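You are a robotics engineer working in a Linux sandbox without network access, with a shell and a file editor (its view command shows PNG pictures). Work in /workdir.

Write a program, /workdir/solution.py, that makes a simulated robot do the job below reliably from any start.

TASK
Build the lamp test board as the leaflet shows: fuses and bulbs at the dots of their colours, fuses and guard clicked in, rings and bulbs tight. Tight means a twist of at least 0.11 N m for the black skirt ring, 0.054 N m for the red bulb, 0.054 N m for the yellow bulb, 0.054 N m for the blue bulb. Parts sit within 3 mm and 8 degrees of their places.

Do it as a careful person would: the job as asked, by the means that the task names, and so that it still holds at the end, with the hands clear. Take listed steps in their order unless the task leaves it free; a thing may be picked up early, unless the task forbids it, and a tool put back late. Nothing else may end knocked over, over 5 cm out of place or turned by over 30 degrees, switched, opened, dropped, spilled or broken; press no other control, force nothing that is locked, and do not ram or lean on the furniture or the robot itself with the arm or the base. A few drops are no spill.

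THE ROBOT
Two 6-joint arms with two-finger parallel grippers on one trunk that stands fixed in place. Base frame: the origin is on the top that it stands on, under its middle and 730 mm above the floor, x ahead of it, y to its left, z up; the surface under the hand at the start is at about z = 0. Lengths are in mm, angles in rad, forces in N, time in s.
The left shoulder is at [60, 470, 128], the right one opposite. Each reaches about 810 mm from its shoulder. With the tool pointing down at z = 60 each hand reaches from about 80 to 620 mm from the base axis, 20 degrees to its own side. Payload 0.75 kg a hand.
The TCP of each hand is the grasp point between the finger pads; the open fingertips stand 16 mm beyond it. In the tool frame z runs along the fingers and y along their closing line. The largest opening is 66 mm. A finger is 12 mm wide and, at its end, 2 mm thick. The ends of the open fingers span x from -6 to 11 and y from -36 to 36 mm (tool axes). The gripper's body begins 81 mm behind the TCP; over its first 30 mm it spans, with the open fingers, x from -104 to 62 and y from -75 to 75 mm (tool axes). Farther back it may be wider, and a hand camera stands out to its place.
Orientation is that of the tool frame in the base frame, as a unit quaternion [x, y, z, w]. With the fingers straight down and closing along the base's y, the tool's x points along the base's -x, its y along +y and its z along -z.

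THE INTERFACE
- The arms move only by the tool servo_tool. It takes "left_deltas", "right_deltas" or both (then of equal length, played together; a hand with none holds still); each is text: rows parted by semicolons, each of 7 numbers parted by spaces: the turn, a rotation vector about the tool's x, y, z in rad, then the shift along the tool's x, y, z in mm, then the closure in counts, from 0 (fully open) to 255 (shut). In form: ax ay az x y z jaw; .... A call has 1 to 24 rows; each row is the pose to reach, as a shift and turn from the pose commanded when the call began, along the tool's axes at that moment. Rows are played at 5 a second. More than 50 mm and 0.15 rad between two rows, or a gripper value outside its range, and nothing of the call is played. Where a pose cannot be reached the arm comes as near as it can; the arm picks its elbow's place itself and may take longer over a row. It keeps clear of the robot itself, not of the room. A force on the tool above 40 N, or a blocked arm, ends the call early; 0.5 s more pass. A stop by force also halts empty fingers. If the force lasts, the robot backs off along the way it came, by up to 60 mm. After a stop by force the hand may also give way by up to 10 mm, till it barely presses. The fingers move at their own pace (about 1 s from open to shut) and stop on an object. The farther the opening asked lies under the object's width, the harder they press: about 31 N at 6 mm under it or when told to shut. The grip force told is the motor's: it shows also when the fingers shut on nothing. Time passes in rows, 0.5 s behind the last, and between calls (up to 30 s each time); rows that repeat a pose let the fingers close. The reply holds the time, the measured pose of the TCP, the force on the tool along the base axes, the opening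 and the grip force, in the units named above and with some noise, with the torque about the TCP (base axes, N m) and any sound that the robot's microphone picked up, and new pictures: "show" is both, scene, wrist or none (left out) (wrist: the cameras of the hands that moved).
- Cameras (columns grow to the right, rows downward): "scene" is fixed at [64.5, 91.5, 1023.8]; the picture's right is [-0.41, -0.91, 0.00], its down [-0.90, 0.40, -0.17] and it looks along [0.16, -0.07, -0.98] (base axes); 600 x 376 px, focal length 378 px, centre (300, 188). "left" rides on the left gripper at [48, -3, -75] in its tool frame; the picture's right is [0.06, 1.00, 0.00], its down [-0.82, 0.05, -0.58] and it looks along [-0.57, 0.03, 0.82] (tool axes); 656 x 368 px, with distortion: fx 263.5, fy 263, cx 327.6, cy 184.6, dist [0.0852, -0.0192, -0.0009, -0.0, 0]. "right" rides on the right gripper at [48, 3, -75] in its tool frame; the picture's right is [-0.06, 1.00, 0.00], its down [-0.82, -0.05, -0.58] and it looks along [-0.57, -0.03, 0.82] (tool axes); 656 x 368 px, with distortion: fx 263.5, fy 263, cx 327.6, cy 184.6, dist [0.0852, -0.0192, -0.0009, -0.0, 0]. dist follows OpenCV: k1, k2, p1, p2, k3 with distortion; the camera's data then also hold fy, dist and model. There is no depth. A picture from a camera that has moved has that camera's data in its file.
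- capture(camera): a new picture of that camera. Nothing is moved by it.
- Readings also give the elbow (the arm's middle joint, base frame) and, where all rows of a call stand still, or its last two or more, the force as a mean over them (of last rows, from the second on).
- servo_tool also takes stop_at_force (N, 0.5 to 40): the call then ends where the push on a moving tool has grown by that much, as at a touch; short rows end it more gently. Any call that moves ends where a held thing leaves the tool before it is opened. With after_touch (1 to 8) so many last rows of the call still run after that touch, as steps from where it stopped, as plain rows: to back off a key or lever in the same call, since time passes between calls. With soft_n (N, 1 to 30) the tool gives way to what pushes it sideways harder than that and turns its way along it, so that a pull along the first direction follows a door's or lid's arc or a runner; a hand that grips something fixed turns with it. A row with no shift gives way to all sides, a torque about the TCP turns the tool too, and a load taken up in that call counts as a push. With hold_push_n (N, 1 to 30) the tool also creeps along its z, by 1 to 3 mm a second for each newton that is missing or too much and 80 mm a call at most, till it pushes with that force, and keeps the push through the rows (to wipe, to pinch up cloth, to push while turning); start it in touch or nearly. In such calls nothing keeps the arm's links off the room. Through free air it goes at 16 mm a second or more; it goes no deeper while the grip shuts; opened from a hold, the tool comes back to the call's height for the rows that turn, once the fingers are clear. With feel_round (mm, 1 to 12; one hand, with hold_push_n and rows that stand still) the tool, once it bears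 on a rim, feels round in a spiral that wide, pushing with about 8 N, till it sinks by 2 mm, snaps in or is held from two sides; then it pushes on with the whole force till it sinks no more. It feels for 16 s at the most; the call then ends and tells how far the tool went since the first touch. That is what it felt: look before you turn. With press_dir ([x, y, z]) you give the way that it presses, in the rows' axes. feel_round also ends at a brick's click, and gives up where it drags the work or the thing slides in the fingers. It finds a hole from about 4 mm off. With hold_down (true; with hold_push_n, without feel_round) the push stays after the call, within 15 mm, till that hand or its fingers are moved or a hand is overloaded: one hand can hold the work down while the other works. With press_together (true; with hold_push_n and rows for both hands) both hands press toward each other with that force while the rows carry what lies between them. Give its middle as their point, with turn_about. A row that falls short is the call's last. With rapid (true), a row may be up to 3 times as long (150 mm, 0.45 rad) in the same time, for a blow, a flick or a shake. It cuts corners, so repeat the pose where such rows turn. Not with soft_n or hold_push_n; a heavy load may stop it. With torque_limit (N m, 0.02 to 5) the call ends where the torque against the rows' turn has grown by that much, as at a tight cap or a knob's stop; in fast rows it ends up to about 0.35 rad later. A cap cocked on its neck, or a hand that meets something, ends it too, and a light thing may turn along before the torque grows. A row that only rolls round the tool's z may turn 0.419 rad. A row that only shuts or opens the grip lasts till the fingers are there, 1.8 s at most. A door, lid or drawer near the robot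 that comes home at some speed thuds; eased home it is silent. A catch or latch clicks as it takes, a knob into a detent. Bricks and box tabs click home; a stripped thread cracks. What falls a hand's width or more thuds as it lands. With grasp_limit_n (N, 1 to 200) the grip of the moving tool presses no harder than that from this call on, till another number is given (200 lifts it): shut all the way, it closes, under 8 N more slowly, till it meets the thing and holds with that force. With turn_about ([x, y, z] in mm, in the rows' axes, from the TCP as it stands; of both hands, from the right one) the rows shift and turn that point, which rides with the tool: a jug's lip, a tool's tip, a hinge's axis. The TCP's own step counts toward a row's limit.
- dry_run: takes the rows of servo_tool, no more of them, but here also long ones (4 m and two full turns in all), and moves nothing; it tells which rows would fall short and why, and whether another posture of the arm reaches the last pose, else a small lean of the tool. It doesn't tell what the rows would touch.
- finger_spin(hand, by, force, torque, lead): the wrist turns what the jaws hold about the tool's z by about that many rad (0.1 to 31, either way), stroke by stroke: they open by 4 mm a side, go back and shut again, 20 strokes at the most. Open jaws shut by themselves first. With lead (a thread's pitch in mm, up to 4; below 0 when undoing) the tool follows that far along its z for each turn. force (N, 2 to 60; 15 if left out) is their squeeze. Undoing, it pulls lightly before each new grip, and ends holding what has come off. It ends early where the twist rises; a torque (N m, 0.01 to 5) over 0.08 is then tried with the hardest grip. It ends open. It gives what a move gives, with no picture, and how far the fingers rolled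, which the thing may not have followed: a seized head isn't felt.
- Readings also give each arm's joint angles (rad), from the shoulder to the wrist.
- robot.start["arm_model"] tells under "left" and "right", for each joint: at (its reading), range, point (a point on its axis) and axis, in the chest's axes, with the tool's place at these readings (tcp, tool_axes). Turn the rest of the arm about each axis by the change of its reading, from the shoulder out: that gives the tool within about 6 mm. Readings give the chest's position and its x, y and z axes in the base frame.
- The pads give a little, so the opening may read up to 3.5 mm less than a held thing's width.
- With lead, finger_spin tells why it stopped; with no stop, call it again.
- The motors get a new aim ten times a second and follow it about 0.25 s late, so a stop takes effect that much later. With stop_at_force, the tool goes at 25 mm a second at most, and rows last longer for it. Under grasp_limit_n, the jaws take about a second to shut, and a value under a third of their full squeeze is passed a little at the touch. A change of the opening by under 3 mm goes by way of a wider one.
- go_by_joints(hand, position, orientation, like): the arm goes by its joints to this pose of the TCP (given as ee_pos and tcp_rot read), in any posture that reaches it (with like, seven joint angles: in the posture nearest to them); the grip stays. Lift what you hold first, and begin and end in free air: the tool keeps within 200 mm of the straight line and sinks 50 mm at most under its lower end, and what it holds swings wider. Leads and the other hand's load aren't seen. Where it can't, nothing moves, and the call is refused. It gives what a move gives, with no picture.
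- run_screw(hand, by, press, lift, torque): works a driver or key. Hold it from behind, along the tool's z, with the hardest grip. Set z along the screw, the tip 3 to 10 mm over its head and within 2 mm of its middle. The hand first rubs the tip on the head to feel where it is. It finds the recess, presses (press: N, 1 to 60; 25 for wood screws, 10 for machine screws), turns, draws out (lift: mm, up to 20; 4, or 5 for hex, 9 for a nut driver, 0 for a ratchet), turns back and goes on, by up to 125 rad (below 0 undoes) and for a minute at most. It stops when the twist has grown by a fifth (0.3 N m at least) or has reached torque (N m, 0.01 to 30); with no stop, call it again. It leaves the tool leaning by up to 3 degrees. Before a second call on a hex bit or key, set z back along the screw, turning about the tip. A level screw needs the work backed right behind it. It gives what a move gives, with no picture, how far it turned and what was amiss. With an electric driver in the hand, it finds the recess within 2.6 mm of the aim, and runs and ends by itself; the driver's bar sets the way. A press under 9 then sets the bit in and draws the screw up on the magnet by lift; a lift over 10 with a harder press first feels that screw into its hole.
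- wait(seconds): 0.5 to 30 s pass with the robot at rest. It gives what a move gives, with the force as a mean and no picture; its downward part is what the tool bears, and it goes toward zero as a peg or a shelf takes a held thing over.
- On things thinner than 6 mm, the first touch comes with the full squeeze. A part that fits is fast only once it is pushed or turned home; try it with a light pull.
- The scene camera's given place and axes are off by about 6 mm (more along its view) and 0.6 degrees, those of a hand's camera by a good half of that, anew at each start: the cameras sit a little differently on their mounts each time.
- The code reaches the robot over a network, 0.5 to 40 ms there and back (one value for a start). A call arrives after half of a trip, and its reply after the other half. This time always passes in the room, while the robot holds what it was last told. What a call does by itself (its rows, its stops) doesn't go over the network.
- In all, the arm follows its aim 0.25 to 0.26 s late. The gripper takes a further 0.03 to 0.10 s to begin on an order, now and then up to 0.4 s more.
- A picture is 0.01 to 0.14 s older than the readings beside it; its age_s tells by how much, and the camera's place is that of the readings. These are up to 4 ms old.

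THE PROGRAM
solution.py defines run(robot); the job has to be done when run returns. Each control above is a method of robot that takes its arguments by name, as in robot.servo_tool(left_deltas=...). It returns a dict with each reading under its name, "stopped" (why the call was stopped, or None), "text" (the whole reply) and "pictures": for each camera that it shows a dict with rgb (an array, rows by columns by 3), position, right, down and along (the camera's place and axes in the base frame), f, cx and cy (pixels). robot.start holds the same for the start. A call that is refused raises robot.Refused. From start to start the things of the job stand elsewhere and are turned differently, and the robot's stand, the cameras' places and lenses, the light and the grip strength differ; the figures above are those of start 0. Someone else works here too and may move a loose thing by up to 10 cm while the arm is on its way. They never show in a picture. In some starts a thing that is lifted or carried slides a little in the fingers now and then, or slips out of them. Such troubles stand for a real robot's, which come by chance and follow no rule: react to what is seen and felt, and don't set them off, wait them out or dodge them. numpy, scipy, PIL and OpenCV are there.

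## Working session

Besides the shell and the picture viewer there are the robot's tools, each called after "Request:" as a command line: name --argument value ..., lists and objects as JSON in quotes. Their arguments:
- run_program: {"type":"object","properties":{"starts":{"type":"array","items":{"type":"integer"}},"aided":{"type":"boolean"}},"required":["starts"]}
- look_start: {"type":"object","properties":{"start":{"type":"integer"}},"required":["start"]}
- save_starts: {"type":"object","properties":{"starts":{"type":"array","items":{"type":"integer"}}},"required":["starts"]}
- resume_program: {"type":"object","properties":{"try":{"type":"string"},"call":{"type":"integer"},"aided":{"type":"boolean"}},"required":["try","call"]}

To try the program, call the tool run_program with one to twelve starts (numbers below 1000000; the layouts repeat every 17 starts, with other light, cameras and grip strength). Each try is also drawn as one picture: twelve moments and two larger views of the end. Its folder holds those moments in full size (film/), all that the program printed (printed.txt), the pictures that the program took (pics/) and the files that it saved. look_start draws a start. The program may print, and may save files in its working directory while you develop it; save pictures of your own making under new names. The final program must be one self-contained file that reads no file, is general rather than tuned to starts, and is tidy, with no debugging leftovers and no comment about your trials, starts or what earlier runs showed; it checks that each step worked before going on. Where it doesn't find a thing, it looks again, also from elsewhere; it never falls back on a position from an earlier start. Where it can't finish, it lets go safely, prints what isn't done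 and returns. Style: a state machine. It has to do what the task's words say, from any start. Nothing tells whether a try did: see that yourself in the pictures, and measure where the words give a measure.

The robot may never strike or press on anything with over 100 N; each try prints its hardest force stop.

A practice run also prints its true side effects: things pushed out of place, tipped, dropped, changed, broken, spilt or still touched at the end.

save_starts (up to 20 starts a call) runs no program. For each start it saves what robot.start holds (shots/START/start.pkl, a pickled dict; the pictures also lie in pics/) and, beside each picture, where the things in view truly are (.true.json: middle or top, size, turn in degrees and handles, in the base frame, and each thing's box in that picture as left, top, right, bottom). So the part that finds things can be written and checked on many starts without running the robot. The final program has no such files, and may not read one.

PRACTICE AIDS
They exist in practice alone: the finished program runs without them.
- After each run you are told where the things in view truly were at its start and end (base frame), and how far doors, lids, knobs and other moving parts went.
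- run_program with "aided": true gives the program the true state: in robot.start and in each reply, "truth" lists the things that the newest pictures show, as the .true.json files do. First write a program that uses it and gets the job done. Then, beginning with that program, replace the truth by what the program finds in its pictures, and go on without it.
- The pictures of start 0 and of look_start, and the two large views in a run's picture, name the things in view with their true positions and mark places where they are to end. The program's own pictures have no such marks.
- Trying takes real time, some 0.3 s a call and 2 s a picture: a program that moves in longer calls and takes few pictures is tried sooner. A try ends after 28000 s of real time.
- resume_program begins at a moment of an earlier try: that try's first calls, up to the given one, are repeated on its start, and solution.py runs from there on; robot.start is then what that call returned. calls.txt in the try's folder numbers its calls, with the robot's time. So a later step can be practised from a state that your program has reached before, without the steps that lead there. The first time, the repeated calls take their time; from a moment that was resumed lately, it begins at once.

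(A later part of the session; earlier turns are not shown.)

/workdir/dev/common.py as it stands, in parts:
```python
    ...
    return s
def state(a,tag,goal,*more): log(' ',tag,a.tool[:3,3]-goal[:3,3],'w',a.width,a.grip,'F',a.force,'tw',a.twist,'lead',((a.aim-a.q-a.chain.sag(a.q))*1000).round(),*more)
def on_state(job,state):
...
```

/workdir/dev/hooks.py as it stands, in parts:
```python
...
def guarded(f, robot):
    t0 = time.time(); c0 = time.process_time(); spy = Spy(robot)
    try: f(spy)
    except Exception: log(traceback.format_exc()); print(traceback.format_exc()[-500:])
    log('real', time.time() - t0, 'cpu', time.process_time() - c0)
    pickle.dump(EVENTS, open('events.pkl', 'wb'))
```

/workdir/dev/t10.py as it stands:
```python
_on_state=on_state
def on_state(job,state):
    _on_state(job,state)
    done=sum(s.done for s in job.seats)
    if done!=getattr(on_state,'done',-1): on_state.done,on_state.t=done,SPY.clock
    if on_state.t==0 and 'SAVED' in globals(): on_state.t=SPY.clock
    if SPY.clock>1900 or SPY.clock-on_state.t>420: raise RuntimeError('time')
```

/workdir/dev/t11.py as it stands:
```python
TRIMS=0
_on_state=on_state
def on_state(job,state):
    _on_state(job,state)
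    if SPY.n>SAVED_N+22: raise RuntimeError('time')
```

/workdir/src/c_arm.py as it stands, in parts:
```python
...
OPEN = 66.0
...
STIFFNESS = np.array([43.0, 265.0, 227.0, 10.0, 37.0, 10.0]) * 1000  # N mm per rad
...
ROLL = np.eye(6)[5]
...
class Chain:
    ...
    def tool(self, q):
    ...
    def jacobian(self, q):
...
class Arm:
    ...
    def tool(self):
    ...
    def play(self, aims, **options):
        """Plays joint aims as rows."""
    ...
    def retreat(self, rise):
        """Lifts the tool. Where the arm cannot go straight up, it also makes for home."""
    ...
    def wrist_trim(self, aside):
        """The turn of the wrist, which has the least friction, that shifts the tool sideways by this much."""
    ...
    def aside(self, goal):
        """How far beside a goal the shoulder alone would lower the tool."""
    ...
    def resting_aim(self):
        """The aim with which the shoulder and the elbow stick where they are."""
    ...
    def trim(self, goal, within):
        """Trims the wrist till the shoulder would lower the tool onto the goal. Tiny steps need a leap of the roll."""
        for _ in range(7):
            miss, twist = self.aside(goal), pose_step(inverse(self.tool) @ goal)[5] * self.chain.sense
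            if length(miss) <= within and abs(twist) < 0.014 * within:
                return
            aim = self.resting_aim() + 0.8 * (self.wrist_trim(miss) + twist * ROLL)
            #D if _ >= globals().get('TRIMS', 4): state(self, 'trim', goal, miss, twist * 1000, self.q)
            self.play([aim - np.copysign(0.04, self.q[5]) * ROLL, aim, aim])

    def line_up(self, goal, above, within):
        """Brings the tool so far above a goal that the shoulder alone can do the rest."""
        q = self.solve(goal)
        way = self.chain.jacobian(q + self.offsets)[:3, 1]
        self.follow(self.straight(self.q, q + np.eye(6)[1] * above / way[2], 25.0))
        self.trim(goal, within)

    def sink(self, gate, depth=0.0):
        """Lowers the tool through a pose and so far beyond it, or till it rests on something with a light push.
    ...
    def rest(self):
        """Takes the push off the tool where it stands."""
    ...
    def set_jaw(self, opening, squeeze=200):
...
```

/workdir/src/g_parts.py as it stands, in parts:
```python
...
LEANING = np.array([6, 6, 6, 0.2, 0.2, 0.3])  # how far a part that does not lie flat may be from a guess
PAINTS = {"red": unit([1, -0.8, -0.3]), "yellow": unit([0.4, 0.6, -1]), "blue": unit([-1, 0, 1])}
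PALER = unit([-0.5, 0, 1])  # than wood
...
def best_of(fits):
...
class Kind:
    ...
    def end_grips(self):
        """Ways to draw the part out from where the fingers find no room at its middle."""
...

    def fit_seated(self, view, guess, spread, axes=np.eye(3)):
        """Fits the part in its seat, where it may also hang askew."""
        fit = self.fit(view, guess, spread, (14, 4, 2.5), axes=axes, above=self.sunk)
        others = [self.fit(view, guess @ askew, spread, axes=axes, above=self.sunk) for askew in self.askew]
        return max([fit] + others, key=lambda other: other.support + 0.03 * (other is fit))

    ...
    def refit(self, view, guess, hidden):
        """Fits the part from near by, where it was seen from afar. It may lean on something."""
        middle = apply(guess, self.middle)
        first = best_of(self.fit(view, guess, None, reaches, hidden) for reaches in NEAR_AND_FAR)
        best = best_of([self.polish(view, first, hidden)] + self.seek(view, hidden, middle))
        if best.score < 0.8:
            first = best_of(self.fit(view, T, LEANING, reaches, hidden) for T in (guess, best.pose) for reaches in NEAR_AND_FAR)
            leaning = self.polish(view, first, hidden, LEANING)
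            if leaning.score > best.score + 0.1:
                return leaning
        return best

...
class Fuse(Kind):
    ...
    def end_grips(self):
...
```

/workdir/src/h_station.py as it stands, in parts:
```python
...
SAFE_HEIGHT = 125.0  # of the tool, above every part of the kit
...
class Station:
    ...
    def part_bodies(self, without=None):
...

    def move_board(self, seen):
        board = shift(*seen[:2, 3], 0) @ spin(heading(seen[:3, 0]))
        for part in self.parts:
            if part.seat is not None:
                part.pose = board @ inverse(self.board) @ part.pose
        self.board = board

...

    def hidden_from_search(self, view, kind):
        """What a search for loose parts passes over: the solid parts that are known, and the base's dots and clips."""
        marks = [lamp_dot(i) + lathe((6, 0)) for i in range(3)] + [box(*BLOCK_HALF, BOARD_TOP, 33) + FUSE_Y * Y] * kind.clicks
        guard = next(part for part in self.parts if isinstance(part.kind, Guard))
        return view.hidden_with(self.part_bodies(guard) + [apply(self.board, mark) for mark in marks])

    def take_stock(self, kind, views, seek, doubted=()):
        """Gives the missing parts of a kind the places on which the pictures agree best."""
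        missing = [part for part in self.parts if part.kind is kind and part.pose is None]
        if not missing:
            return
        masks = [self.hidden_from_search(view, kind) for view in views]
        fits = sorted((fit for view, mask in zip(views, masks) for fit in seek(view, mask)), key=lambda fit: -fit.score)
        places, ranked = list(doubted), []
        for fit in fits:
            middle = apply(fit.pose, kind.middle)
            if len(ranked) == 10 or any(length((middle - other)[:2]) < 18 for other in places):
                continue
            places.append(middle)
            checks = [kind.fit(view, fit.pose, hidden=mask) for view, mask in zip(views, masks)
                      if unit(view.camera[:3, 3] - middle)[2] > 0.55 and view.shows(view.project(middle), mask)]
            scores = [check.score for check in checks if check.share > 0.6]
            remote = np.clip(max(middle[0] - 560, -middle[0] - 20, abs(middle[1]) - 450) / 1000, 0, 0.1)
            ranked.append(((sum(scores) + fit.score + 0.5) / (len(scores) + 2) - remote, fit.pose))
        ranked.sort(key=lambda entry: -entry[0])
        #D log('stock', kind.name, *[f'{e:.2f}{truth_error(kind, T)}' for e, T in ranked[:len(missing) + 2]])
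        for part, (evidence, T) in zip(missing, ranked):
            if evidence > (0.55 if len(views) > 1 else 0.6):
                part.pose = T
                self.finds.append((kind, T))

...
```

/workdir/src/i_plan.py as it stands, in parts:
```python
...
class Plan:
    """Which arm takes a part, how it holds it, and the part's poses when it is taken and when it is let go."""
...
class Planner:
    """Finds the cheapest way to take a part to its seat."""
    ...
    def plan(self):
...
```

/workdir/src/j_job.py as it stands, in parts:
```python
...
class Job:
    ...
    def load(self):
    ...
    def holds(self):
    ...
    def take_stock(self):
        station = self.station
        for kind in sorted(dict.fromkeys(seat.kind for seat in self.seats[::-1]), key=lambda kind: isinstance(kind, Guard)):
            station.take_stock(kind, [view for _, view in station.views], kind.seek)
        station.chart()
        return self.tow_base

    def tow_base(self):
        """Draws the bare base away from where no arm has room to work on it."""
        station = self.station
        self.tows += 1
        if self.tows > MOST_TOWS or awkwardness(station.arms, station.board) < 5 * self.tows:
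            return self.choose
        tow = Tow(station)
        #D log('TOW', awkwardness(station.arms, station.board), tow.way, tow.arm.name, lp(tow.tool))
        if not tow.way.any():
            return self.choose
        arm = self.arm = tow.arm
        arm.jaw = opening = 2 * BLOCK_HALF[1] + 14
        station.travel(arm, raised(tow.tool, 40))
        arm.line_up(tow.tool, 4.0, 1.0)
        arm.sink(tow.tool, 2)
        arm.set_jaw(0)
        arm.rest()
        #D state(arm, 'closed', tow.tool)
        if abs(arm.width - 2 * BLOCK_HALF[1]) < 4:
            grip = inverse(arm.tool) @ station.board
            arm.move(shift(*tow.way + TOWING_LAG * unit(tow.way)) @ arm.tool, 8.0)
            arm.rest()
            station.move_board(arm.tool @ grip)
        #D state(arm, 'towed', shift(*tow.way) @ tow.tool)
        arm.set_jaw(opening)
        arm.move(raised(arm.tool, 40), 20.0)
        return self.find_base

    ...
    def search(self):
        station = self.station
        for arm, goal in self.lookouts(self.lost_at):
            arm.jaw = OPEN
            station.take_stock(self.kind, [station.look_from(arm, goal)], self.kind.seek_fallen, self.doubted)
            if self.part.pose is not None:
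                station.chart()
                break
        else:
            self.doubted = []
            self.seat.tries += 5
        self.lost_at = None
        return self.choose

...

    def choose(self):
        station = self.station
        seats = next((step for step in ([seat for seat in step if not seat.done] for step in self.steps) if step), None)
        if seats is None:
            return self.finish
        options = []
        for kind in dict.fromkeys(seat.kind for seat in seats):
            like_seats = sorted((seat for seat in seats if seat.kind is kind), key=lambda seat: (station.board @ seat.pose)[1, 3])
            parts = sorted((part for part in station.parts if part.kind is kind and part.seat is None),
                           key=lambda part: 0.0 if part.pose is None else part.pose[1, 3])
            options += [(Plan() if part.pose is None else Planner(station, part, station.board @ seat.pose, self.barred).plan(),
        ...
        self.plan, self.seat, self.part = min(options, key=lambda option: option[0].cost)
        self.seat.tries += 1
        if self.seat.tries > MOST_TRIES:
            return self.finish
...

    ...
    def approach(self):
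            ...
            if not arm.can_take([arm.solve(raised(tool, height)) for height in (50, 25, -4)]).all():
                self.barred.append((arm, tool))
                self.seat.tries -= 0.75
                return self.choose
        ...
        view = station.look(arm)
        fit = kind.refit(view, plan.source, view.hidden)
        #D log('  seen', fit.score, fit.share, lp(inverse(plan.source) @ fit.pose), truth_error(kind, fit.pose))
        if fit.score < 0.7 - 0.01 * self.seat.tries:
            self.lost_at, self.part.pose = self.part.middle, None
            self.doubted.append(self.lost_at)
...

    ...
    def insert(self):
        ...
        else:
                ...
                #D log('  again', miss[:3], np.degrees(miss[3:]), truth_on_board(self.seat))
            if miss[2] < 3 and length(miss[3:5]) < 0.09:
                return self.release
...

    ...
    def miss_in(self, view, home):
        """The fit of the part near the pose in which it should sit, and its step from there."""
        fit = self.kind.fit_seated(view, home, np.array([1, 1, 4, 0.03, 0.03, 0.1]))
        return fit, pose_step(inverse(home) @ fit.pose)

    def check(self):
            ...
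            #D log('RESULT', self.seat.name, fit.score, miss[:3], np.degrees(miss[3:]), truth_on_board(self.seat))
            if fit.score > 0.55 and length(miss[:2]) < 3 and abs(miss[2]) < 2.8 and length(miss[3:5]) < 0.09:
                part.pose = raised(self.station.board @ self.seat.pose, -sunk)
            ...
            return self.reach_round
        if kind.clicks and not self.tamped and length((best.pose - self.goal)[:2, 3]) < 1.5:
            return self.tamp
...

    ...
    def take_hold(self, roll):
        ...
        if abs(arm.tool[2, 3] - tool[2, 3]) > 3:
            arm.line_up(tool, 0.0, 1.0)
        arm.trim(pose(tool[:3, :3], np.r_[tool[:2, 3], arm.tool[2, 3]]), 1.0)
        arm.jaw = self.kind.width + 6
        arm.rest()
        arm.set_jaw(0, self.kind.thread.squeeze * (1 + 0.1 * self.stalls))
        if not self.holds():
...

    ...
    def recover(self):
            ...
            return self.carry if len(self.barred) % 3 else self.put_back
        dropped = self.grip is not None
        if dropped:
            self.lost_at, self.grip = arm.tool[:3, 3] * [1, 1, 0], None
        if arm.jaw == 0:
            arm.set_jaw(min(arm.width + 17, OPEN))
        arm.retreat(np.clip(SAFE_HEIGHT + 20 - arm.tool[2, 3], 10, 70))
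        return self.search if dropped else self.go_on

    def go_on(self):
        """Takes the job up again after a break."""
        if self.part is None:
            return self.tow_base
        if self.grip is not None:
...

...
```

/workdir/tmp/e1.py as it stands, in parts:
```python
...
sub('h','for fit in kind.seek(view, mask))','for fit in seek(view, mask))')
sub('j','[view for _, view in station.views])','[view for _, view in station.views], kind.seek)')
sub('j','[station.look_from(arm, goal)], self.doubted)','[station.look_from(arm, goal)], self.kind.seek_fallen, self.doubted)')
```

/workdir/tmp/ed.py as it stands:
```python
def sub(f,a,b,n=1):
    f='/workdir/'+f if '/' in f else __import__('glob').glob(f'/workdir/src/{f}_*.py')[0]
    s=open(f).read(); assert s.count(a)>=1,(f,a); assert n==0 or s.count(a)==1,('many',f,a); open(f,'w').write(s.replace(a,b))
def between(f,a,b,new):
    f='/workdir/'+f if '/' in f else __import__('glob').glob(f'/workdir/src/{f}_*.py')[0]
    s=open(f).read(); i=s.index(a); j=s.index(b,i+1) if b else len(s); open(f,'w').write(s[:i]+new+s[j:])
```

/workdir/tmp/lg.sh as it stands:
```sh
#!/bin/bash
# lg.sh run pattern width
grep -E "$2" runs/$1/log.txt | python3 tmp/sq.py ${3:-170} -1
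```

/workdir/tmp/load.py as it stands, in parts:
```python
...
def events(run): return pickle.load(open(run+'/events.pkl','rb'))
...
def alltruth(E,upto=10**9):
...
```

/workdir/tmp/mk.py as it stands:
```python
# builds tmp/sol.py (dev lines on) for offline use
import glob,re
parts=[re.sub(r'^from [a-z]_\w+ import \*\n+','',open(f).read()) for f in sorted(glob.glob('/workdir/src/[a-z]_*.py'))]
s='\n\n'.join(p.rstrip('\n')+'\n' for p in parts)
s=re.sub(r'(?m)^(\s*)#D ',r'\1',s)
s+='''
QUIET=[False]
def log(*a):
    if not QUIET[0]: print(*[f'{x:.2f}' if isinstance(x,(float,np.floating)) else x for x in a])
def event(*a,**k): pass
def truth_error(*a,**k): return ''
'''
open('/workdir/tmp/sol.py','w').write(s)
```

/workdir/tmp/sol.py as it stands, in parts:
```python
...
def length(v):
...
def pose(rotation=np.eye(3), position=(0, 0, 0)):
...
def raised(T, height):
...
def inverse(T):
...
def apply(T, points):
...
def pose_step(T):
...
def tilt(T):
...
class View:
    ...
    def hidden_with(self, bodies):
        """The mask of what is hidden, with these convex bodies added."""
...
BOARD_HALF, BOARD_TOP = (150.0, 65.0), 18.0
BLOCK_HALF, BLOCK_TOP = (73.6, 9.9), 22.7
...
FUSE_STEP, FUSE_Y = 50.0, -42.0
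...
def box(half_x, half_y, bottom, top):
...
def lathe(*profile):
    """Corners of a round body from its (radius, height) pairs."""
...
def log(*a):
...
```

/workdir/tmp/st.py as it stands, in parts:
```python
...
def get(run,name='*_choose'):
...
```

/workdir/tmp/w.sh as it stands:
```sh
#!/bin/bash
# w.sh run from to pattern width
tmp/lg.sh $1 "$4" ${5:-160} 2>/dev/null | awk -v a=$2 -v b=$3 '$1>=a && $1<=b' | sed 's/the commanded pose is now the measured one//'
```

```bash
cd /workdir && cut -c1-230 runs/022_start61/log.txt | head -32; python3 - <<'E'
import pickle
E=pickle.load(open('/workdir/runs/021_start61/events.pkl','rb')); print(E[0]['start']['arm_model']['left']['range']); print([e for e in E if e['kind']=='calibrated'][0]['offsets'])
E
```

```text
[524 p0 0s] -- reach_round
[526 p0 866s] SWEEP left -2.60 5.20
[528 p1 870s]   board 1.00 74 [0.12 1.54 0.07] [ 0.4  -0.65 -1.31] [0.26 0.15 0.34]
[528 p1 870s] -- screw
[528 p1 870s]   trim [ 3.27 -1.53  0.  ] w 65.80 0.10 F [-6.1  9.  -1.9] tw 0.13 lead [11. -1.  9.  2.  0. 12.] [-3.27  1.53  0.  ] -0.00 [0.97 0.43 1.39 0.03 1.36 2.59]
[529 p1 871s]   trim [ 1.43 -1.97  0.53] w 65.80 0.00 F [-3.1  6.2 -2.5] tw 0.14 lead [10. -0.  2.  3.  6. 10.] [-1.41  1.94  0.  ] -0.60 [0.97 0.43 1.38 0.04 1.36 2.59]
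[532 p1 875s]   trim [ 1.42 -2.45  4.96] w 65.80 0.00 F [ 1.1 -0.4  3.1] tw 0.09 lead [ 7.  4. 19.  3. -7.  6.] [-1.07  1.9   0.  ] -0.59 [0.97 0.46 1.45 0.03 1.26 2.6 ]
[533 p1 876s]   trim [ 1.55 -2.78  4.89] w 65.80 0.10 F [-1.6  2.4 -0.6] tw 0.13 lead [ 7.  0. -1.  2.  5.  7.] [-1.2   2.24  0.  ] 0.65 [0.97 0.46 1.45 0.03 1.26 2.6 ]
[534 p1 877s]   trim [ 0.61 -1.54  0.  ] w 65.80 0.10 F [-0.9  1.4 -0.8] tw 0.13 lead [ 7. -0.  5.  2. -1.  9.] [-0.61  1.54  0.  ] 2.47 [0.97 0.46 1.45 0.03 1.27 2.6 ]
[535 p1 878s]   trim [ 0.5  -1.8   1.47] w 65.80 0.10 F [-4.3  5.9 -1.3] tw 0.09 lead [ 7.  0.  5.  0. -0.  8.] [-0.4   1.64  0.  ] -0.41 [0.97 0.46 1.44 0.03 1.28 2.6 ]
[536 p1 879s]   trim [ 1.16 -0.67  1.96] w 65.80 0.00 F [-4.5  7.  -1.3] tw 0.11 lead [ 7. -0.  2.  3. -1.  4.] [-1.03  0.46  0.  ] -3.17 [0.97 0.46 1.44 0.03 1.28 2.61]
[537 p1 880s]   trim [ 0.71 -1.61  2.13] w 65.80 0.10 F [-3.5  5.  -0.7] tw 0.15 lead [ 7. -0.  1.  1.  5. 11.] [-0.56  1.39  0.  ] 4.76 [0.97 0.46 1.44 0.03 1.28 2.6 ]
[538 p1 881s]   trim [ 0.98 -1.69  4.66] w 65.80 0.10 F [-2.7  3.8  0.1] tw 0.10 lead [ 6. -0.  9.  2. -2.  6.] [-0.68  1.22  0.  ] -2.77 [0.97 0.46 1.43 0.03 1.29 2.61]
[539 p1 882s]   trim [ 1.75 -2.39  5.22] w 65.80 0.10 F [-0.9  2.2  0. ] tw 0.07 lead [ 7. -1.  4.  1.  3. 12.] [-1.42  1.87  0.  ] 4.63 [0.97 0.46 1.42 0.03 1.3  2.6 ]
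[542 p1 887s] TROUBLE the fingers missed the black ring
[542 p1 887s] -- recover
[544 p1 890s] -- go_on
[544 p1 890s] -- check
[545 p2 892s]   board 1.00 82 [-0.5  -0.13 -0.09] [ 0.25 -0.21  0.19] [0.26 0.16 0.4 ]
[545 p2 892s] RESULT black ring at the red dot 0.91 [-0.25  0.37 -0.96] [-0.67 -0.09  0.  ]   base 289,-15 -90 | foot -95,25 z19-43 y0 t0 | shell -95,25 z27-52 y180 t0 | ring -95,25 z33-60 y243 t0
[545 p2 892s] -- reach_round
[546 p2 892s] SWEEP left -2.60 5.20
[548 p3 894s]   board 1.00 76 [ 0.08  0.04 -0.  ] [ 0.19 -0.65  0.76] [0.24 0.15 0.33]
[548 p3 894s] -- screw
[548 p3 894s] Traceback (most recent call last):
  File "solution.py", line 2347, in guarded
    try: f(spy)
         ~^^^^^
  File "solution.py", line 2406, in main
    if 'SAVED' in globals(): job=resumed(robot); return job.run(getattr(job,SAVED_STATE))
                                                        ~~~~~~~^^^^^^^^^^^^^^^^^^^^^^^^^^
  File "solution.py", line 1801, in run
[[-3.05433, 3.05433], [-1.81514, 1.22173], [0.0, 0.0], [0.03491, 3.10669], [-3.05433, 3.05433], [-1.8326, 2.19911], [-3.05433, 3.05433]]
[array([ 0.02672604,  0.00854473,  0.0046247 , -0.03558972, -0.04852619,
       -0.00542324]), array([-0.00073153,  0.01227089, -0.00926215, -0.02898697,  0.02847923,
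       -0.00726581])]
```

```bash
cd /workdir && python3 - <<'E'
import sys; sys.path.insert(0,'tmp')
from ed import *
sub('dev/common.py',"""*1000).round(),*more)""","""*1000).round(),*more,'felt',felt(a))
def felt(a):
    r=SPY.last
    if a.name+'_torque' not in r: return ''
    return (-a.chain.jacobian(a.q).T@np.r_[r[a.name+'_ft_force'],1000*np.array(r[a.name+'_torque'])]/STIFFNESS*1000).round()""")
E
grep -nE "  >|REFUSED" runs/021_start61/log.txt | head -12 | cut -c1-170; grep go_by runs/021_start61/calls.txt | head; sed -i 's/raise RuntimeError(.time.)/raise SystemExit/' dev/t11.py; sed -i 's/    except Exception: log/    except SystemExit: print("cut off")\n    except Exception: log/' dev/hooks.py;  sed -i 's/raise RuntimeError(.time.)/raise SystemExit/' dev/t10.py; python3 build.py common t11 runs/021_start61/state_524_reach_round.pkz
```

```text
31:[76 p28 167s]   > servo_tool heard: snap
60:[114 p32 217s]   > servo_tool heard: snap
83:[138 p35 251s]   > servo_tool heard: snap
104:[165 p38 291s]   > servo_tool heard: snap
275:[418 p64 690s]   > servo_tool stopped in row 17 (right hand): the torque grew by the amount asked; the commanded pose is now the measured one
278:[420 p64 695s]   > servo_tool stopped in row 6 (right hand): the torque grew by the amount asked; the commanded pose is now the measured one
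317:[485 p69 806s]   > servo_tool stopped in row 4 (right hand): the torque grew by the amount asked; the commanded pose is now the measured one
320:[487 p69 809s]   > servo_tool stopped in row 4 (right hand): the torque grew by the amount asked; the commanded pose is now the measured one
376:[610 p78 1003s]   > servo_tool stopped in row 20 (left hand): the torque grew by the amount asked; the commanded pose is now the measured one
379:[612 p78 1006s]   > servo_tool stopped in row 4 (left hand): the torque grew by the amount asked; the commanded pose is now the measured one
422:[672 p86 1118s]   > servo_tool stopped in row 4 (left hand): the torque grew by the amount asked; the commanded pose is now the measured one
425:[674 p86 1121s]   > servo_tool stopped in row 4 (left hand): the torque grew by the amount asked; the commanded pose is now the measured one
1 0.8 s go_by_joints
3 4.6 s go_by_joints
425 701.1 s go_by_joints
492 814.8 s go_by_joints
617 1011.5 s go_by_joints
679 1127.1 s go_by_joints
754 1274.8 s go_by_joints
850 1460.9 s go_by_joints
2425 lines
```

Request:
resume_program --try "021_start61" --call 524 --aided true

```text
start 61: the program ran to its end; ended at 895 s after 24 calls; force stops 0; side effects: none; picture: runs/023_start61/film.png
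truly, at the start (base frame, mm): wooden lamp base middle [289.0, -15.0, 17.0], turned -90.0 degrees; cream holder foot middle [432.0, 267.0, 12.0], turned 18.0 degrees; brass lamp shell middle [170.0, -99.0, 13.0], turned -125.0 degrees; cream holder foot middle [315.0, 196.0, 12.0], turned -44.0 degrees; brass lamp shell middle [470.0, -261.0, 13.0], turned 56.0 degrees; cream holder foot middle [252.0, 315.0, 12.0], turned -117.0 degrees; brass lamp shell middle [489.0, 104.0, 13.0], turned 116.0 degrees; black skirt ring middle [88.0, -211.0, 14.0], turned -116.0 degrees; red bulb middle [421.0, 65.0, 41.0], turned -92.0 degrees; red fuse middle [416.0, -201.0, 14.0], turned -92.0 degrees; black skirt ring middle [288.0, -279.0, 14.0], turned -62.0 degrees; yellow bulb middle [419.0, 5.0, 41.0], turned -92.0 degrees; yellow fuse middle [419.0, -101.0, 14.0], turned -92.0 degrees; black skirt ring middle [396.0, -301.0, 14.0], turned 0.0 degrees; blue bulb middle [423.0, 125.0, 41.0], turned -92.0 degrees; blue fuse middle [418.0, -151.0, 14.0], turned -92.0 degrees
truly, at the end (base frame, mm): wooden lamp base middle [289.0, -15.0, 17.0], turned -90.0 degrees; cream holder foot middle [313.0, -16.0, 31.0], turned -92.0 degrees; brass lamp shell middle [313.0, -16.0, 40.0], turned -95.0 degrees; cream holder foot middle [313.0, -109.0, 31.0], turned -92.0 degrees; brass lamp shell middle [313.0, -109.0, 40.0], turned 89.0 degrees; cream holder foot middle [314.0, 80.0, 31.0], turned -90.0 degrees; brass lamp shell middle [314.0, 80.0, 40.0], turned 90.0 degrees; black skirt ring middle [314.0, 80.0, 47.0], turned 153.0 degrees; red bulb middle [421.0, 65.0, 41.0], turned -92.0 degrees; red fuse middle [248.0, 36.0, 31.0], turned -90.0 degrees; black skirt ring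 middle [313.0, -16.0, 43.0], turned -42.0 degrees; yellow bulb middle [419.0, 5.0, 41.0], turned -92.0 degrees; yellow fuse middle [247.0, -14.0, 31.0], turned -90.0 degrees; black skirt ring middle [313.0, -109.0, 43.0], turned 39.0 degrees; blue bulb middle [423.0, 125.0, 41.0], turned -92.0 degrees; blue fuse middle [247.0, -65.0, 31.0], turned -90.0 degrees
cut off
```

```bash
cd /workdir && grep trim runs/023_start61/log.txt | sed -E 's/ w .* lead/ lead/; s/\] \[[^]]*\] [-0-9.]+ \[[^]]*\] felt/] felt/'
```

```text
[528 p1 870s]   trim [ 2.99 -1.03  0.  ] lead [11.  2.  5.  1.  2. 12.] felt [ -4.  -4. -15.   8. -56.  14.]
[529 p1 871s]   trim [ 1.78 -1.83  0.44] lead [11. -1.  4.  3.  6. 10.] felt [ 10.  -1.  -4.  40. -15.  17.]
[532 p1 875s]   trim [ 1.76 -2.49  5.09] lead [  8.   2.  23.  -0. -11.   4.] felt [5. 5. 5. 6. 3. 5.]
[533 p1 876s]   trim [ 2.2  -2.62  5.41] lead [ 8. -0.  1.  2. -2.  7.] felt [  6.  -3.  -6.  29. -18.  16.]
[534 p1 877s]   trim [ 2.61 -3.47  7.51] lead [ 7. -0.  8.  4.  2.  7.] felt [-4.  2.  5.  6. 16. 14.]
[535 p1 878s]   trim [ 1.38 -1.64  9.33] lead [ 7.  0.  6.  5. -5.  7.] felt [  5.  -3. -13.  19. -49.  11.]
[536 p1 879s]   trim [ 1.86 -2.45  9.72] lead [ 7. -0.  1.  6.  2.  9.] felt [  1.  -3.  -5.  19. -18.  17.]
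[537 p1 880s]   trim [ 0.76 -2.06  0.  ] lead [ 7. -0.  6.  3. -4.  8.] felt [  2.  -4. -13.   4. -44.   6.]
[538 p1 881s]   trim [ 1.22 -2.65  2.17] lead [ 7. -1.  9.  2. -5.  7.] felt [ -5.  -3. -13.   0. -51.  11.]
[539 p1 882s]   trim [ 1.04 -2.66  2.96] lead [ 7. -0.  3. -0.  0. 13.] felt [  5.  -5. -11.  26. -36.  13.]
[540 p1 884s]   trim [ 1.38 -1.64  3.86] lead [ 7. -0.  3.  2.  2.  6.] felt [ -1.  -1.  -4.  -2. -15.  10.]
[541 p1 885s]   trim [ 1.31 -1.57  5.33] lead [7. 0. 5. 4. 2. 5.] felt [ 15.  -2.  -6.  32. -17.   7.]
[542 p1 886s]   trim [ 0.99 -1.72  5.9 ] lead [ 7. -1.  3.  2.  3. 10.] felt [  5.  -1.  -5.  28. -20.  16.]
[543 p1 887s]   trim [ 1.25 -1.36  7.99] lead [ 6.  0.  7.  6. -3.  8.] felt [  5.  -3. -11.  18. -43.  13.]
```

```bash
cd /workdir && cat > tmp/ld.py <<'E'
import sys,glob,re,numpy as np
for run in sorted(glob.glob('runs/'+sys.argv[1])):
    D={'left':[],'right':[]}; arm=None
    for l in open(run+'/log.txt'):
        m=re.match(r'\[(\d+) p(\d+) \d+s\] +(\S+) (.*)',l)
        if not m: continue
        if m[3] in('PLAN','SWEEP'): arm='left' if 'left' in m[4] else 'right'
        if m[3] in('lined',): D[arm].append([int(m[1])]+[float(x) for x in re.search(r'lead \[([^\]]*)\]',m[4])[1].split()])
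    for a,R in D.items():
        if R: print(run[-2:],a[0],' '.join(f'{r[0]}:{r[1]:.0f},{r[3]:.0f},{r[6]:.0f}' for r in R[::max(1,len(R)//9)]))
E
python3 tmp/ld.py '021_start[56][1-8]' | cut -c1-200
```

```text
51 l 235:7,8,7 290:-4,1,-8
51 r 93:3,-0,-3 163:-7,-7,-6 260:-5,-0,-2 375:3,-0,8 401:3,-0,-1 429:-2,1,12 476:7,6,10 501:7,1,10 524:6,12,9 576:3,0,8 599:5,-0,8
55 l 76:-3,-0,-4 238:4,-3,9 261:-2,-0,3 283:-5,-2,6 310:1,-0,8 341:-3,-0,1
55 r 100:-4,10,-3 121:-6,17,-11 132:-2,-0,-7 138:6,13,8 146:5,2,8 158:-2,1,-6 207:-4,1,-7 368:1,6,9
58 l 154:-2,-0,14 230:-4,13,13 253:-1,0,5 307:2,1,10 339:3,4,-2 363:2,11,-6 389:-2,1,-1 440:5,2,6 503:-1,-1,2 628:5,-0,4 709:-0,14,8 781:-4,-1,9 840:-4,13,7 922:0,0,8 957:4,1,-6
58 r 87:3,-1,-4 124:2,16,9 280:5,9,12 411:5,4,3 471:-1,1,14 533:-3,-1,7 602:-7,-1,17 684:-8,-4,2
61 l 191:-5,-1,5 216:4,5,-8 225:-4,-0,-6 249:4,18,2 356:-2,1,2 640:-4,11,-5 778:6,14,5
61 r 72:-1,-1,-3 100:4,5,-6 109:-1,1,-6 133:3,0,-9 161:5,10,10 276:4,0,6 299:2,-0,1 325:3,1,12 380:-3,9,-5 440:5,-0,5 514:2,-0,8 707:-5,0,6 810:-3,0,-9
62 l 190:-3,9,-4 212:4,15,1 240:5,3,5 291:3,10,4 536:8,13,6 595:8,8,4 659:5,16,4
62 r 73:-4,-0,-5 95:4,15,4 101:-6,16,4 133:3,1,-3 161:2,-0,-8 264:5,9,5 316:7,13,12 342:7,0,-0 400:5,-2,7 466:-8,-5,-3
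63 l 183:2,0,-2 234:2,2,5 512:5,9,8 528:-5,7,-8 542:5,6,4 560:4,-10,7 660:-3,7,-7 676:2,1,-6 690:4,9,2 710:3,1,-3
63 r 70:-6,12,4 90:-4,16,0 96:4,16,-9 120:4,-3,4 131:3,5,4 152:4,16,9 263:-6,0,-3 286:5,-0,11 310:-6,10,-5 364:-5,17,3 426:-6,-2,-2 487:-7,-1,8
64 l 106:3,0,-2 190:3,0,9 216:3,0,4 239:-6,8,-6 456:-6,11,8 683:6,-0,12 744:7,11,-1 800:5,14,4
64 r 75:4,0,-6 130:4,14,2 138:-6,15,-7 162:-6,13,6 264:-5,11,-8 291:3,2,5 319:-7,7,-8 370:6,11,8 430:-3,8,1 488:4,1,7 548:5,10,3 614:-5,-2,-6
65 l 73:-5,12,-4 95:-5,-3,-4
65 r 144:-3,1,-5 155:3,0,-8 346:2,4,-2 355:-4,-2,-5 362:-6,11,-5 373:-2,1,-8
66 l 70:4,7,-6 94:-3,1,-3 118:-2,9,-4 140:-7,16,-17 167:2,12,5 189:-7,8,-5 210:-7,13,-7 236:2,1,12 263:3,-0,6 387:-8,9,-11 446:4,11,-6 515:1,1,8 576:5,9,3 634:-6,6,-2
66 r 295:-4,-1,1 327:-4,0,5
67 l 72:-6,0,-10 98:-4,0,-5 196:-3,-4,-2 220:4,0,5 241:-6,9,3 264:5,-2,4 521:-1,-0,11 591:-2,1,4 655:-5,1,-8 720:-4,0,5
67 r 123:-6,14,-4 133:3,1,-9 157:-6,-3,-11 299:-3,0,-11 325:7,17,11 356:-1,1,-1 423:-2,1,-5 493:8,10,8
```

```bash
cd /workdir/tmp && cat > e31.py <<'E'
from ed import *
between('c','''        for _ in range(7):
            miss, twist''','''    def line_up''','''        aim = self.resting_aim()
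        for _ in range(7):
            miss, twist = self.aside(goal), pose_step(inverse(self.tool) @ goal)[5] * self.chain.sense
            if length(miss) <= within and abs(twist) < 0.014 * within:
                return
            aim = aim + 0.8 * (self.wrist_trim(miss) + twist * ROLL)
            #D if _ >= globals().get('TRIMS', 5): state(self, 'trim', goal, miss, twist * 1000, self.q)
            self.play([aim - np.copysign(0.04, self.q[5]) * ROLL, aim, aim])

''')
sub('j','''            arm.line_up(tool, 0.0, 1.0)
        arm.trim(pose(tool[:3, :3], np.r_[tool[:2, 3], arm.tool[2, 3]]), 1.0)
        arm.jaw = self.kind.width + 6
        arm.rest()
''','''            arm.line_up(tool, 0.0, 2.0)
            arm.sink(raised(tool, 1.5))
        arm.trim(pose(tool[:3, :3], np.r_[tool[:2, 3], arm.tool[2, 3]]), 1.0)
        arm.jaw = self.kind.width + 6
        arm.rest()
''')
between('j','''    def choose(self):''','''        self.seat.tries += 1
''','''    def pairs(self, seats):
        """Which part goes to which of these like seats: from left to right, but one that lies at a seat stays there."""
        def cost(seat, part):
            way = 100 * X if part.pose is None else (self.station.board @ seat.pose)[:3, 3] - part.middle
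            return way[1] ** 2 - 1e6 * (length(way[:2]) < 40)

        parts = [part for part in self.station.parts if part.kind is seats[0].kind and part.seat is None]
        return zip(seats, min(itertools.permutations(parts), key=lambda order: sum(map(cost, seats, order))))

    def choose(self):
        """Takes up the easiest seat of the leaflet's next step, but first a part that lies about on the base."""
        station = self.station
        seats = next((step for step in ([seat for seat in step if not seat.done] for step in self.steps) if step), None)
        if seats is None:
            return self.finish
        options = [(Plan() if part.pose is None else Planner(station, part, station.board @ seat.pose, self.barred).plan(), seat, part)
                   for kind in dict.fromkeys(seat.kind for seat in seats)
                   for seat, part in self.pairs([seat for seat in seats if seat.kind is kind])]
        self.plan, self.seat, self.part = min(options, key=lambda option: option[0].cost - 50 * station.lies_on_board(option[2]))
''')
sub('h','''    def move_board(self, seen):
''','''    def lies_on_board(self, part):
        return part.pose is not None and bool(np.all(np.abs(apply(inverse(self.board), part.middle)[:2]) < BOARD_HALF))

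    def move_board(self, seen):
''')
sub('dev/common.py',""",'felt',felt(a))""",")")
E
python3 e31.py; cd ..; tmp/w.sh 021_start58 40 130 'PLAN|seen|stock red|stock yellow f|TROUBLE|closed|-- search' 150 | head -30; cat tmp/st.py | head -30; cat tmp/pl.py
```

```text
52 stock red bulb 0.8(-2,-1,-4;0) 0.2(none at [410 -393 3]) 
52 stock yellow fuse 0.5(none at [614 -140 3]) 0.4(none at [617 38 8]) 0.3(-4,-10,-14;1) 
52 stock red fuse 0.8(-3,-0,2;-4) 0.5(none at [419 -424 23]) 0.5(none at [399 -427 8]) 
62 closed [0.6 -0.3 -0.3] w 19.8 23.0 F [0.7 -2.8 -1.9] tw 0.1 lead [0 -1 1 0 -2 -0] 
69 PLAN blue fuse 1.1 right True [302.2 -119.7 16.6 0 -0 58] [179.4 123.8 31 -4.6 -6.6 110.7] [2 0 12 -0 -162.8 -0] 
74 seen 0.9 1.0 [-2.6 0.9 -1.1 0 0 1.8] (-4,-2,1;-0) 
79 closed [-0.2 -0.6 -2.2] w 8.7 23.1 F [-1.2 -0.8 1.8] tw -0.0 lead [0 -0 0 0 0 0] 
112 PLAN red fuse 1.2 right False [275.5 -162.3 16.2 -0 0 55.8] [136 40 5.1 0 0 60] [2 0 12 0 180 0] 
116 seen 0.8 1.0 [-1.5 -0.6 -0.9 0 -0.1 3.6] (-3,-2,1;-1) 
120 closed [-0.1 -1.2 -1.4] w 8.7 22.9 F [-0.1 1.2 -0.3] tw 0.0 lead [0 0 0 -2 -2 -0] 
import sys,glob,os,zlib,time,re; os.makedirs('/workdir/tmp/w',exist_ok=True)
sys.path[:0]=['/workdir','/workdir/tmp']; os.chdir('/workdir/tmp/w'); import solution as s, numpy as np
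from solution import *
s.log=print; s.Arm.can_take=lambda self,p:np.ones(len(p),bool)
def get(run,name='*_choose'):
    f=min(glob.glob(f'/workdir/runs/{run}/state_{name}.pkz'),key=lambda f:int(re.search(r'state_(\d+)',f)[1])); job=s.loads(zlib.decompress(open(f,'rb').read())); job.station.room.places=s.Room().places
    for p in job.station.parts:
        for k,v in vars(s.Part(p.kind)).items(): vars(p).setdefault(k,v)
    return job,job.station
# offline planner test: teleports parts through the whole job from each run's first 'choose' state
import sys,glob,os,zlib,time,re; os.makedirs('tmp/w',exist_ok=True); R=[os.path.abspath(r) for a in sys.argv[1:] for r in sorted(glob.glob(f'runs/{a}'))]
sys.path[:0]=['/workdir','/workdir/tmp']; from load import events,alltruth,same; os.chdir('tmp/w'); import solution as s, numpy as np
s.log=lambda *a:None; s.Arm.can_take=lambda self,p:np.ones(len(p),bool)
for r in R:
    f=min(glob.glob(r+'/state_*_choose.pkz'),key=lambda f:int(f.split('_')[-2])); old=s.loads(zlib.decompress(open(f,'rb').read())); job=old; S=job.station; S.room.places=s.Room().places
    T=alltruth(events(r),60); out=''; t0=time.time()
    for p in S.parts:
        for k,v in vars(s.Part(p.kind)).items(): vars(p).setdefault(k,v)
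        if p.pose is None: out+=f' MISSING {p.kind.name}'
    while True:
        n=job.choose().__name__
        if n!='approach': out+=' '+n; break
        P=job.plan; out+=f" {job.kind.name.split()[-1][:2]}:{P.arm.name[0]}{P.cost:.1f}"+(f"p{np.arccos(-P.grip[2,2]):.2f}" if P.grip[2,2]>-.99 else '')+('' if P.final else f'@{P.target[0,3]:.0f},{P.target[1,3]:.0f}')
        job.part.pose=P.target
        if P.final:
            job.part.seat=job.seat; job.seat.done=True
            if job.kind.thread: out+=f'/{max(s.Sweep(S,a,job.part).span for a in S.arms):.0f}'
    print(r[-7:],f'{time.time()-t0:.0f}s',out)
```

```bash
cd /workdir && tmp/w.sh 021_start58 160 260 'PLAN|seen|stock|TROUBLE|closed|held' 170 | head -30; python3 - <<'E'
import sys; sys.path.insert(0,'tmp')
from load import *
for r in ('021_start58','019_start41','020_start41'):
    try: print([t for t in alltruth(events('runs/'+r),200) if 'yellow fuse' in t['name']][:2])
    except Exception as e: print(e)
E
```

```text
166 stock yellow fuse 
168 stock yellow fuse 0.8(-3,-4,-5;-3) 0.5(none at [617 39 8]) 
168 PLAN yellow fuse 1.4 left True [336.9 -58.7 6.7 -9.3 31.6 63.2] [161.2 170.4 31 0 0 -69.4] [2 0 12 0 180 0] 
172 seen 0.8 1.0 [7 1.4 -3.3 -8.9 -29.9 1] (-3,1,-11;-4) 
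174 stock yellow fuse 
176 stock yellow fuse 0.7(-3,-1,-2;-3) 0.5(none at [363 28 27]) 0.4(none at [607 44 20]) 
176 PLAN yellow fuse 0.9 left True [337.1 -56 10.2 -9.9 30.2 63.1] [161.2 170.4 31 0 0 -69.4] [2 0 12 0 180 0] 
180 seen 0.8 1.0 [6.7 0.1 -7.8 -7.8 -29 2] (-3,1,-12;-3) 
182 stock yellow fuse 
184 stock yellow fuse 0.7(-3,-4,-6;-3) 0.4(none at [619 33 12]) 
184 PLAN yellow fuse 1.0 left True [336.6 -59.1 6.3 -34.4 -11.8 -112.1] [161.2 170.4 31 0 0 -69.4] [2 0 12 0 180 0] 
188 seen 0.8 1.0 [-1.1 -1.7 1 3.2 -0.9 5.6] (-4,-2,-5;3) 
202 closed [5.4 -6.5 16.8] w 0.0 17.9 F [-6.8 8.8 -1.4] tw 0.0 lead [-0 -1 4 8 -2 -1] 
202 TROUBLE the fingers missed the yellow fuse 
204 PLAN yellow fuse 1.8 left True [335.8 -57 6.8 -18.3 26.2 71.3] [161.2 170.4 31 0 0 -69.4] [2 0 12 -0 -162.8 -0] 
209 seen 0.9 1.0 [-1.1 -0.6 4.8 -0.5 -7.8 -2.8] (-3,-1,-1;0) 
215 closed [-0.4 -0.4 1.0] w 16.0 22.5 F [3.6 -7.4 0.2] tw -0.0 lead [-0 0 0 -1 1 -1] 
215 TROUBLE the fingers missed the yellow fuse 
217 PLAN yellow fuse 1.9 left False [336.9 -55.8 11.5 -20.4 -15.7 -108] [136 40 5.1 0 0 -60] [20.5 0 12 0 180 0] 
222 seen 0.9 0.8 [-2.3 0.3 0.1 0 0 0.1] (-2,1,-1;0) 
226 closed [-0.2 1.3 0.0] w 8.7 23.0 F [2.2 -4.3 0.7] tw -0.0 lead [-0 0 -0 5 1 -1] 
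229 held 0.9 0.9 0 [0.6 -0.5 0.2] [-0 0.3 0.6] handle [19.8 0.1 12.8] 
238 PLAN yellow fuse 0.0 left True [138.2 38.6 5.6 0.6 0.5 -59.9] [161.2 170.4 31 0 0 -69.4] [2 0 12 0 180 0] 
242 seen 0.9 1.0 [-0 -1 -0.2 1.3 -0.4 -179.5] (-4,0,0;-0) 
247 closed [-0.0 -0.8 -0.1] w 8.7 22.2 F [-0.6 -0.4 -0.2] tw -0.0 lead [0 0 -1 -1 3 0] 
250 held 0.9 0.9 0 [1.1 0.0 -0.2] [0 0.1 -0.0] handle [3.0 0.0 11.5] 
[{'name': 'yellow fuse', 'centre': [340.0, -55.0, 12.0], 'size': [38.0, 10.0, 10.0], 'yaw': 70.0, 'tilt': 22, 'foot_top_z': [0.0, 24.0]}]
[Errno 2] No such file or directory: 'runs/019_start41/events.pkl'
[{'name': 'yellow fuse', 'centre': [340.0, -55.0, 12.0], 'size': [38.0, 10.0, 10.0], 'yaw': 70.0, 'tilt': 22, 'foot_top_z': [0.0, 24.0]}, {'name': 'yellow fuse', 'centre': [156.0, 172.0, 56.0], 'size': [38.0, 10.0, 10.0], 'yaw': -70.0, 'tilt': 2, 'foot_top_z': [50.0, 61.0]}]
```

```bash
cd /workdir/tmp && cat > e32.py <<'E'
from ed import *
sub('g','''        if best.score < 0.8:
            first''','''        leant = tilt(guess) > 0.15
        if best.score < 0.8 or leant:
            first''')
sub('g','if leaning.score > best.score + 0.1:','if leaning.score > best.score + (-0.02 if leant else 0.1):')
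sub('g','''    def fit_seated(self, view, guess, spread, axes=np.eye(3)):
        """Fits the part in its seat, where it may also hang askew."""
        fit = self.fit(view, guess, spread, (14, 4, 2.5), axes=axes, above=self.sunk)
        others = [self.fit(view, guess @ askew, spread, axes=axes, above=self.sunk) for askew in self.askew]
''','''    def fit_seated(self, view, guess):
        """Fits the part in its seat, where it may also hang askew."""
        fit = self.fit(view, guess, SEATED, (14, 4, 2.5), above=self.sunk)
        others = [self.fit(view, guess @ askew, SEATED, above=self.sunk) for askew in self.askew]
''')
sub('g','''PAINTS = {''','''SEATED = np.array([1, 1, 4, 0.03, 0.03, 0.1])  # and one that is in its seat
PAINTS = {''')
sub('j','self.kind.fit_seated(view, home, np.array([1, 1, 4, 0.03, 0.03, 0.1]))','self.kind.fit_seated(view, home)')
sub('j','''        fit = kind.refit(view, plan.source, view.hidden)
''','''        fit = kind.refit(view, plan.source, view.hidden)
        if length((plan.source - plan.target)[:2, 3]) < 6:
            fit = best_of([fit, kind.fit_seated(view, plan.source)])
''')
between('j','''        arm.set_jaw(0)
        #D state(arm, 'closed', tool)
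        if not self.holds():''','''            self.barred.append((arm, tool))
            raise''','''        landed = arm.tool[2, 3] > tool[2, 3] + 6
        if not landed:
            arm.set_jaw(0)
        #D state(arm, 'closed', tool)
        if landed or not self.holds():
            self.part.wedged = arm.width > self.kind.width + 2 and bool(self.kind.end_grips())
''')
sub('j','if miss[2] < 3 and length(miss[3:5]) < 0.09:','if miss[2] < kind.slack and length(miss[3:5]) < 0.09:')
sub('j','length(miss[:2]) < 3 and abs(miss[2]) < 2.8 and length(miss[3:5]) < 0.09:','length(miss[:2]) < 3 and -5 < miss[2] < 2.8 and length(miss[3:5]) < 0.085:')
sub('j','if kind.clicks and not self.tamped and length(','if kind.clicks and not self.tamped and best.score > 0.45 and length(')
between('j','''        dropped = self.grip is not None
''','''    def go_on''','''        dropped = self.grip is not None
        if dropped:
            seat = self.station.board @ self.seat.pose
            self.lost_at, self.grip = arm.tool[:3, 3] * [1, 1, 0], None
            if self.plan.final and length((self.lost_at - seat[:3, 3])[:2]) < 25:
                self.part.pose, self.part.seat = seat, self.seat
        if arm.jaw == 0:
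            arm.set_jaw(min(arm.width + 17, OPEN))
        arm.retreat(np.clip(SAFE_HEIGHT + 20 - arm.tool[2, 3], 10, 70))
        return self.search if dropped and self.part.seat is None else self.go_on

''')
between('h','''    def hidden_from_search''','''        fits = sorted((fit for view''','''    def hidden_from_search(self, view, clips):
        """What a search for loose parts passes over: the solid parts that are known, the base's dots and maybe its clips."""
        marks = [dot(i) + lathe((radius, 0)) for i in range(3) for dot, radius in ((lamp_dot, 6), (fuse_dot, 3))]
        marks += [box(*BLOCK_HALF, BOARD_TOP, 33) + FUSE_Y * Y] * clips
        guard = next(part for part in self.parts if isinstance(part.kind, Guard))
        return view.hidden_with(self.part_bodies(guard) + [apply(self.board, mark) for mark in marks])

    def take_stock(self, kind, views, fallen=False, doubted=()):
        """Gives the missing parts of a kind the places on which the pictures agree best."""
        missing = [part for part in self.parts if part.kind is kind and part.pose is None]
        if not missing:
            return
        seek = kind.seek_fallen if fallen else kind.seek
        masks = [self.hidden_from_search(view, kind.clicks and not fallen) for view in views]
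''')
sub('j','station.views], kind.seek)','station.views])')
sub('j','self.kind.seek_fallen, self.doubted)','True, self.doubted)')
E
python3 e32.py; cd ..; python3 build.py common t10; ls tmp/*.py | tr '\n' ' '; cat tmp/det.py | head -30; cat tmp/dr.py tmp/dr2.py
```

```text
2446 lines
tmp/ba.py tmp/ba2.py tmp/bu.py tmp/bu2.py tmp/bu3.py tmp/cal.py tmp/col.py tmp/cu.py tmp/det.py tmp/dims.py tmp/dr.py tmp/dr2.py tmp/dz.py tmp/e1.py tmp/e2.py tmp/e30.py tmp/e31.py tmp/e32.py tmp/ed.py tmp/fing.py tmp/flow.py tmp/kerr.py tmp/kin.py tmp/ld.py tmp/load.py tmp/mk.py tmp/mont.py tmp/mv.py tmp/pins.py tmp/pk.py tmp/pl.py tmp/rf.py tmp/sh.py tmp/sh2.py tmp/sh3.py tmp/sh4.py tmp/show.py tmp/sim.py tmp/sol.py tmp/sq.py tmp/st.py tmp/sv.py tmp/sv2.py tmp/sv3.py tmp/sv4.py tmp/v.py tmp/x.py from load import *
import time
K=kinds(); R={k.name:([],[],[0]) for k in K}; bad=[]
for run in sorted(glob.glob(sys.argv[1])):
    V=list(views(run,lambda e:'target' not in e))[:10]; T=alltruth(events(run),60); t0=time.time()
    for v in V:
        hid=v.hidden.copy(); v.cover(hid,apply(inverse(v.camera)@v.board,box(150,65,17,18)),0)
        for k in K:
            t1=time.time(); F=k.seek(v,hid); R[k.name][2][0]+=time.time()-t1; Tk=[t for t in T if same(k,t)]
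            for t in Tk:
                p=tmid(t); px=v.project(p+np.array([[0,0,0],[1,0,0],[-1,0,0],[0,1,0],[0,-1,0]])*k.half[1]*1.2)
                if v.shows(px).all() and unit(v.camera[:3,3]-p)[2]>.6:
                    sc=max([f.score for f in F if length((apply(f.pose,k.middle)-p)[:2])<22],default=0); R[k.name][0].append(sc)
                    if sc<.65: bad.append((crop(v,p,k.half[0]+25,150),f'{k.name.split()[1]} {sc:.2f}'))
            if Tk: R[k.name][1].extend(f.score for f in F if min(length((apply(f.pose,k.middle)-tmid(t))[:2]) for t in Tk)>=22)
for n,(a,b,t) in R.items(): print(n,len(a),np.percentile(a or [0],[0,10,25,50,90]),'false',len(b),np.sort(b)[::-1][:6],round(t[0],1))
mont([b[0] for b in bad[:48]],12,1,'tmp/a.png',[b[1] for b in bad[:48]])
from load import *
out=[]
for run in ('runs/020_start37','runs/020_start38'):
    for v in views(run,lambda e:e['pic']>26):
        for t in v.e['truth']:
            c=np.array(t['centre']); w=t['name'].split()[-1]
            if w in('foot','shell','ring','fuse','guard','bulb') and t['name'].split()[0] in('red','yellow','blue','cream','brass','black','clear') and (t['tilt']>11 and w!='fuse' or t['foot_top_z'][0]>15) and v.shows(v.project(c)) and unit(v.camera[:3,3]-c)[2]>.72 and length(v.camera[:3,3]-c)<340:
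                out.append((w,t,v))
if __name__=='__main__':
    ims=[]; seen={}
    for w,t,v in sorted(out,key=lambda o:(o[0],o[1]['tilt'],length(o[2].camera[:3,3]-o[1]['centre']))):
        key=(v.run,w,t['tilt']//5,round(t['centre'][0]/40)); seen[key]=seen.get(key,0)+1
        if seen[key]>(3 if w in('shell','ring') and t['tilt']>60 else 1): continue
        im=crop(v,np.array(t['centre']),42,150); cv2.putText(im,f"{v.run[-2:]}:{v.e['pic']} t{t['tilt']}",(2,12),0,.42,(255,255,255),1); ims.append(im)
    print(len(out),len(ims)); ims=ims[:36]; ims+=[ims[0]*0]*(-len(ims)%9)
    cv2.imwrite('tmp/a.png',np.vstack([np.hstack(ims[i:i+9]) for i in range(0,len(ims),9)]))
from dr import *
import time
QUIET[0]=True; K={k.name:k for k in kinds()}; last=None
for w,t,v in sorted(out,key=lambda o:(o[0],o[1]['tilt'],o[1]['centre'])):
    k=[k for k in K.values() if same(k,t)][0]; c=np.array(t['centre']); u=v.project(c)
    if not(40<u[0]<616 and 30<u[1]<338): continue
    if len(sys.argv)>1 and w not in sys.argv: continue
    t0=time.time(); F=k.seek_fallen(v,v.hidden); t0=time.time()-t0
    mid=(k.corners.max(0)+k.corners.min(0))/2; F=[f for f in F if length(apply(f.pose,mid)-c)<40]
    if (w,t['tilt'],t['foot_top_z'][0])!=last: last=(w,t['tilt'],t['foot_top_z'][0]); print('\n',*last,end=': ')
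    if F: f=best_of(F); d=apply(f.pose,mid)-c; print(f"{f.score:.2f} t{np.degrees(tilt(f.pose)):.0f} {d[0]:.0f},{d[1]:.0f},{d[2]:.0f}",end=' | ')
    else: print('-',end=' | ')
print(t0)
```

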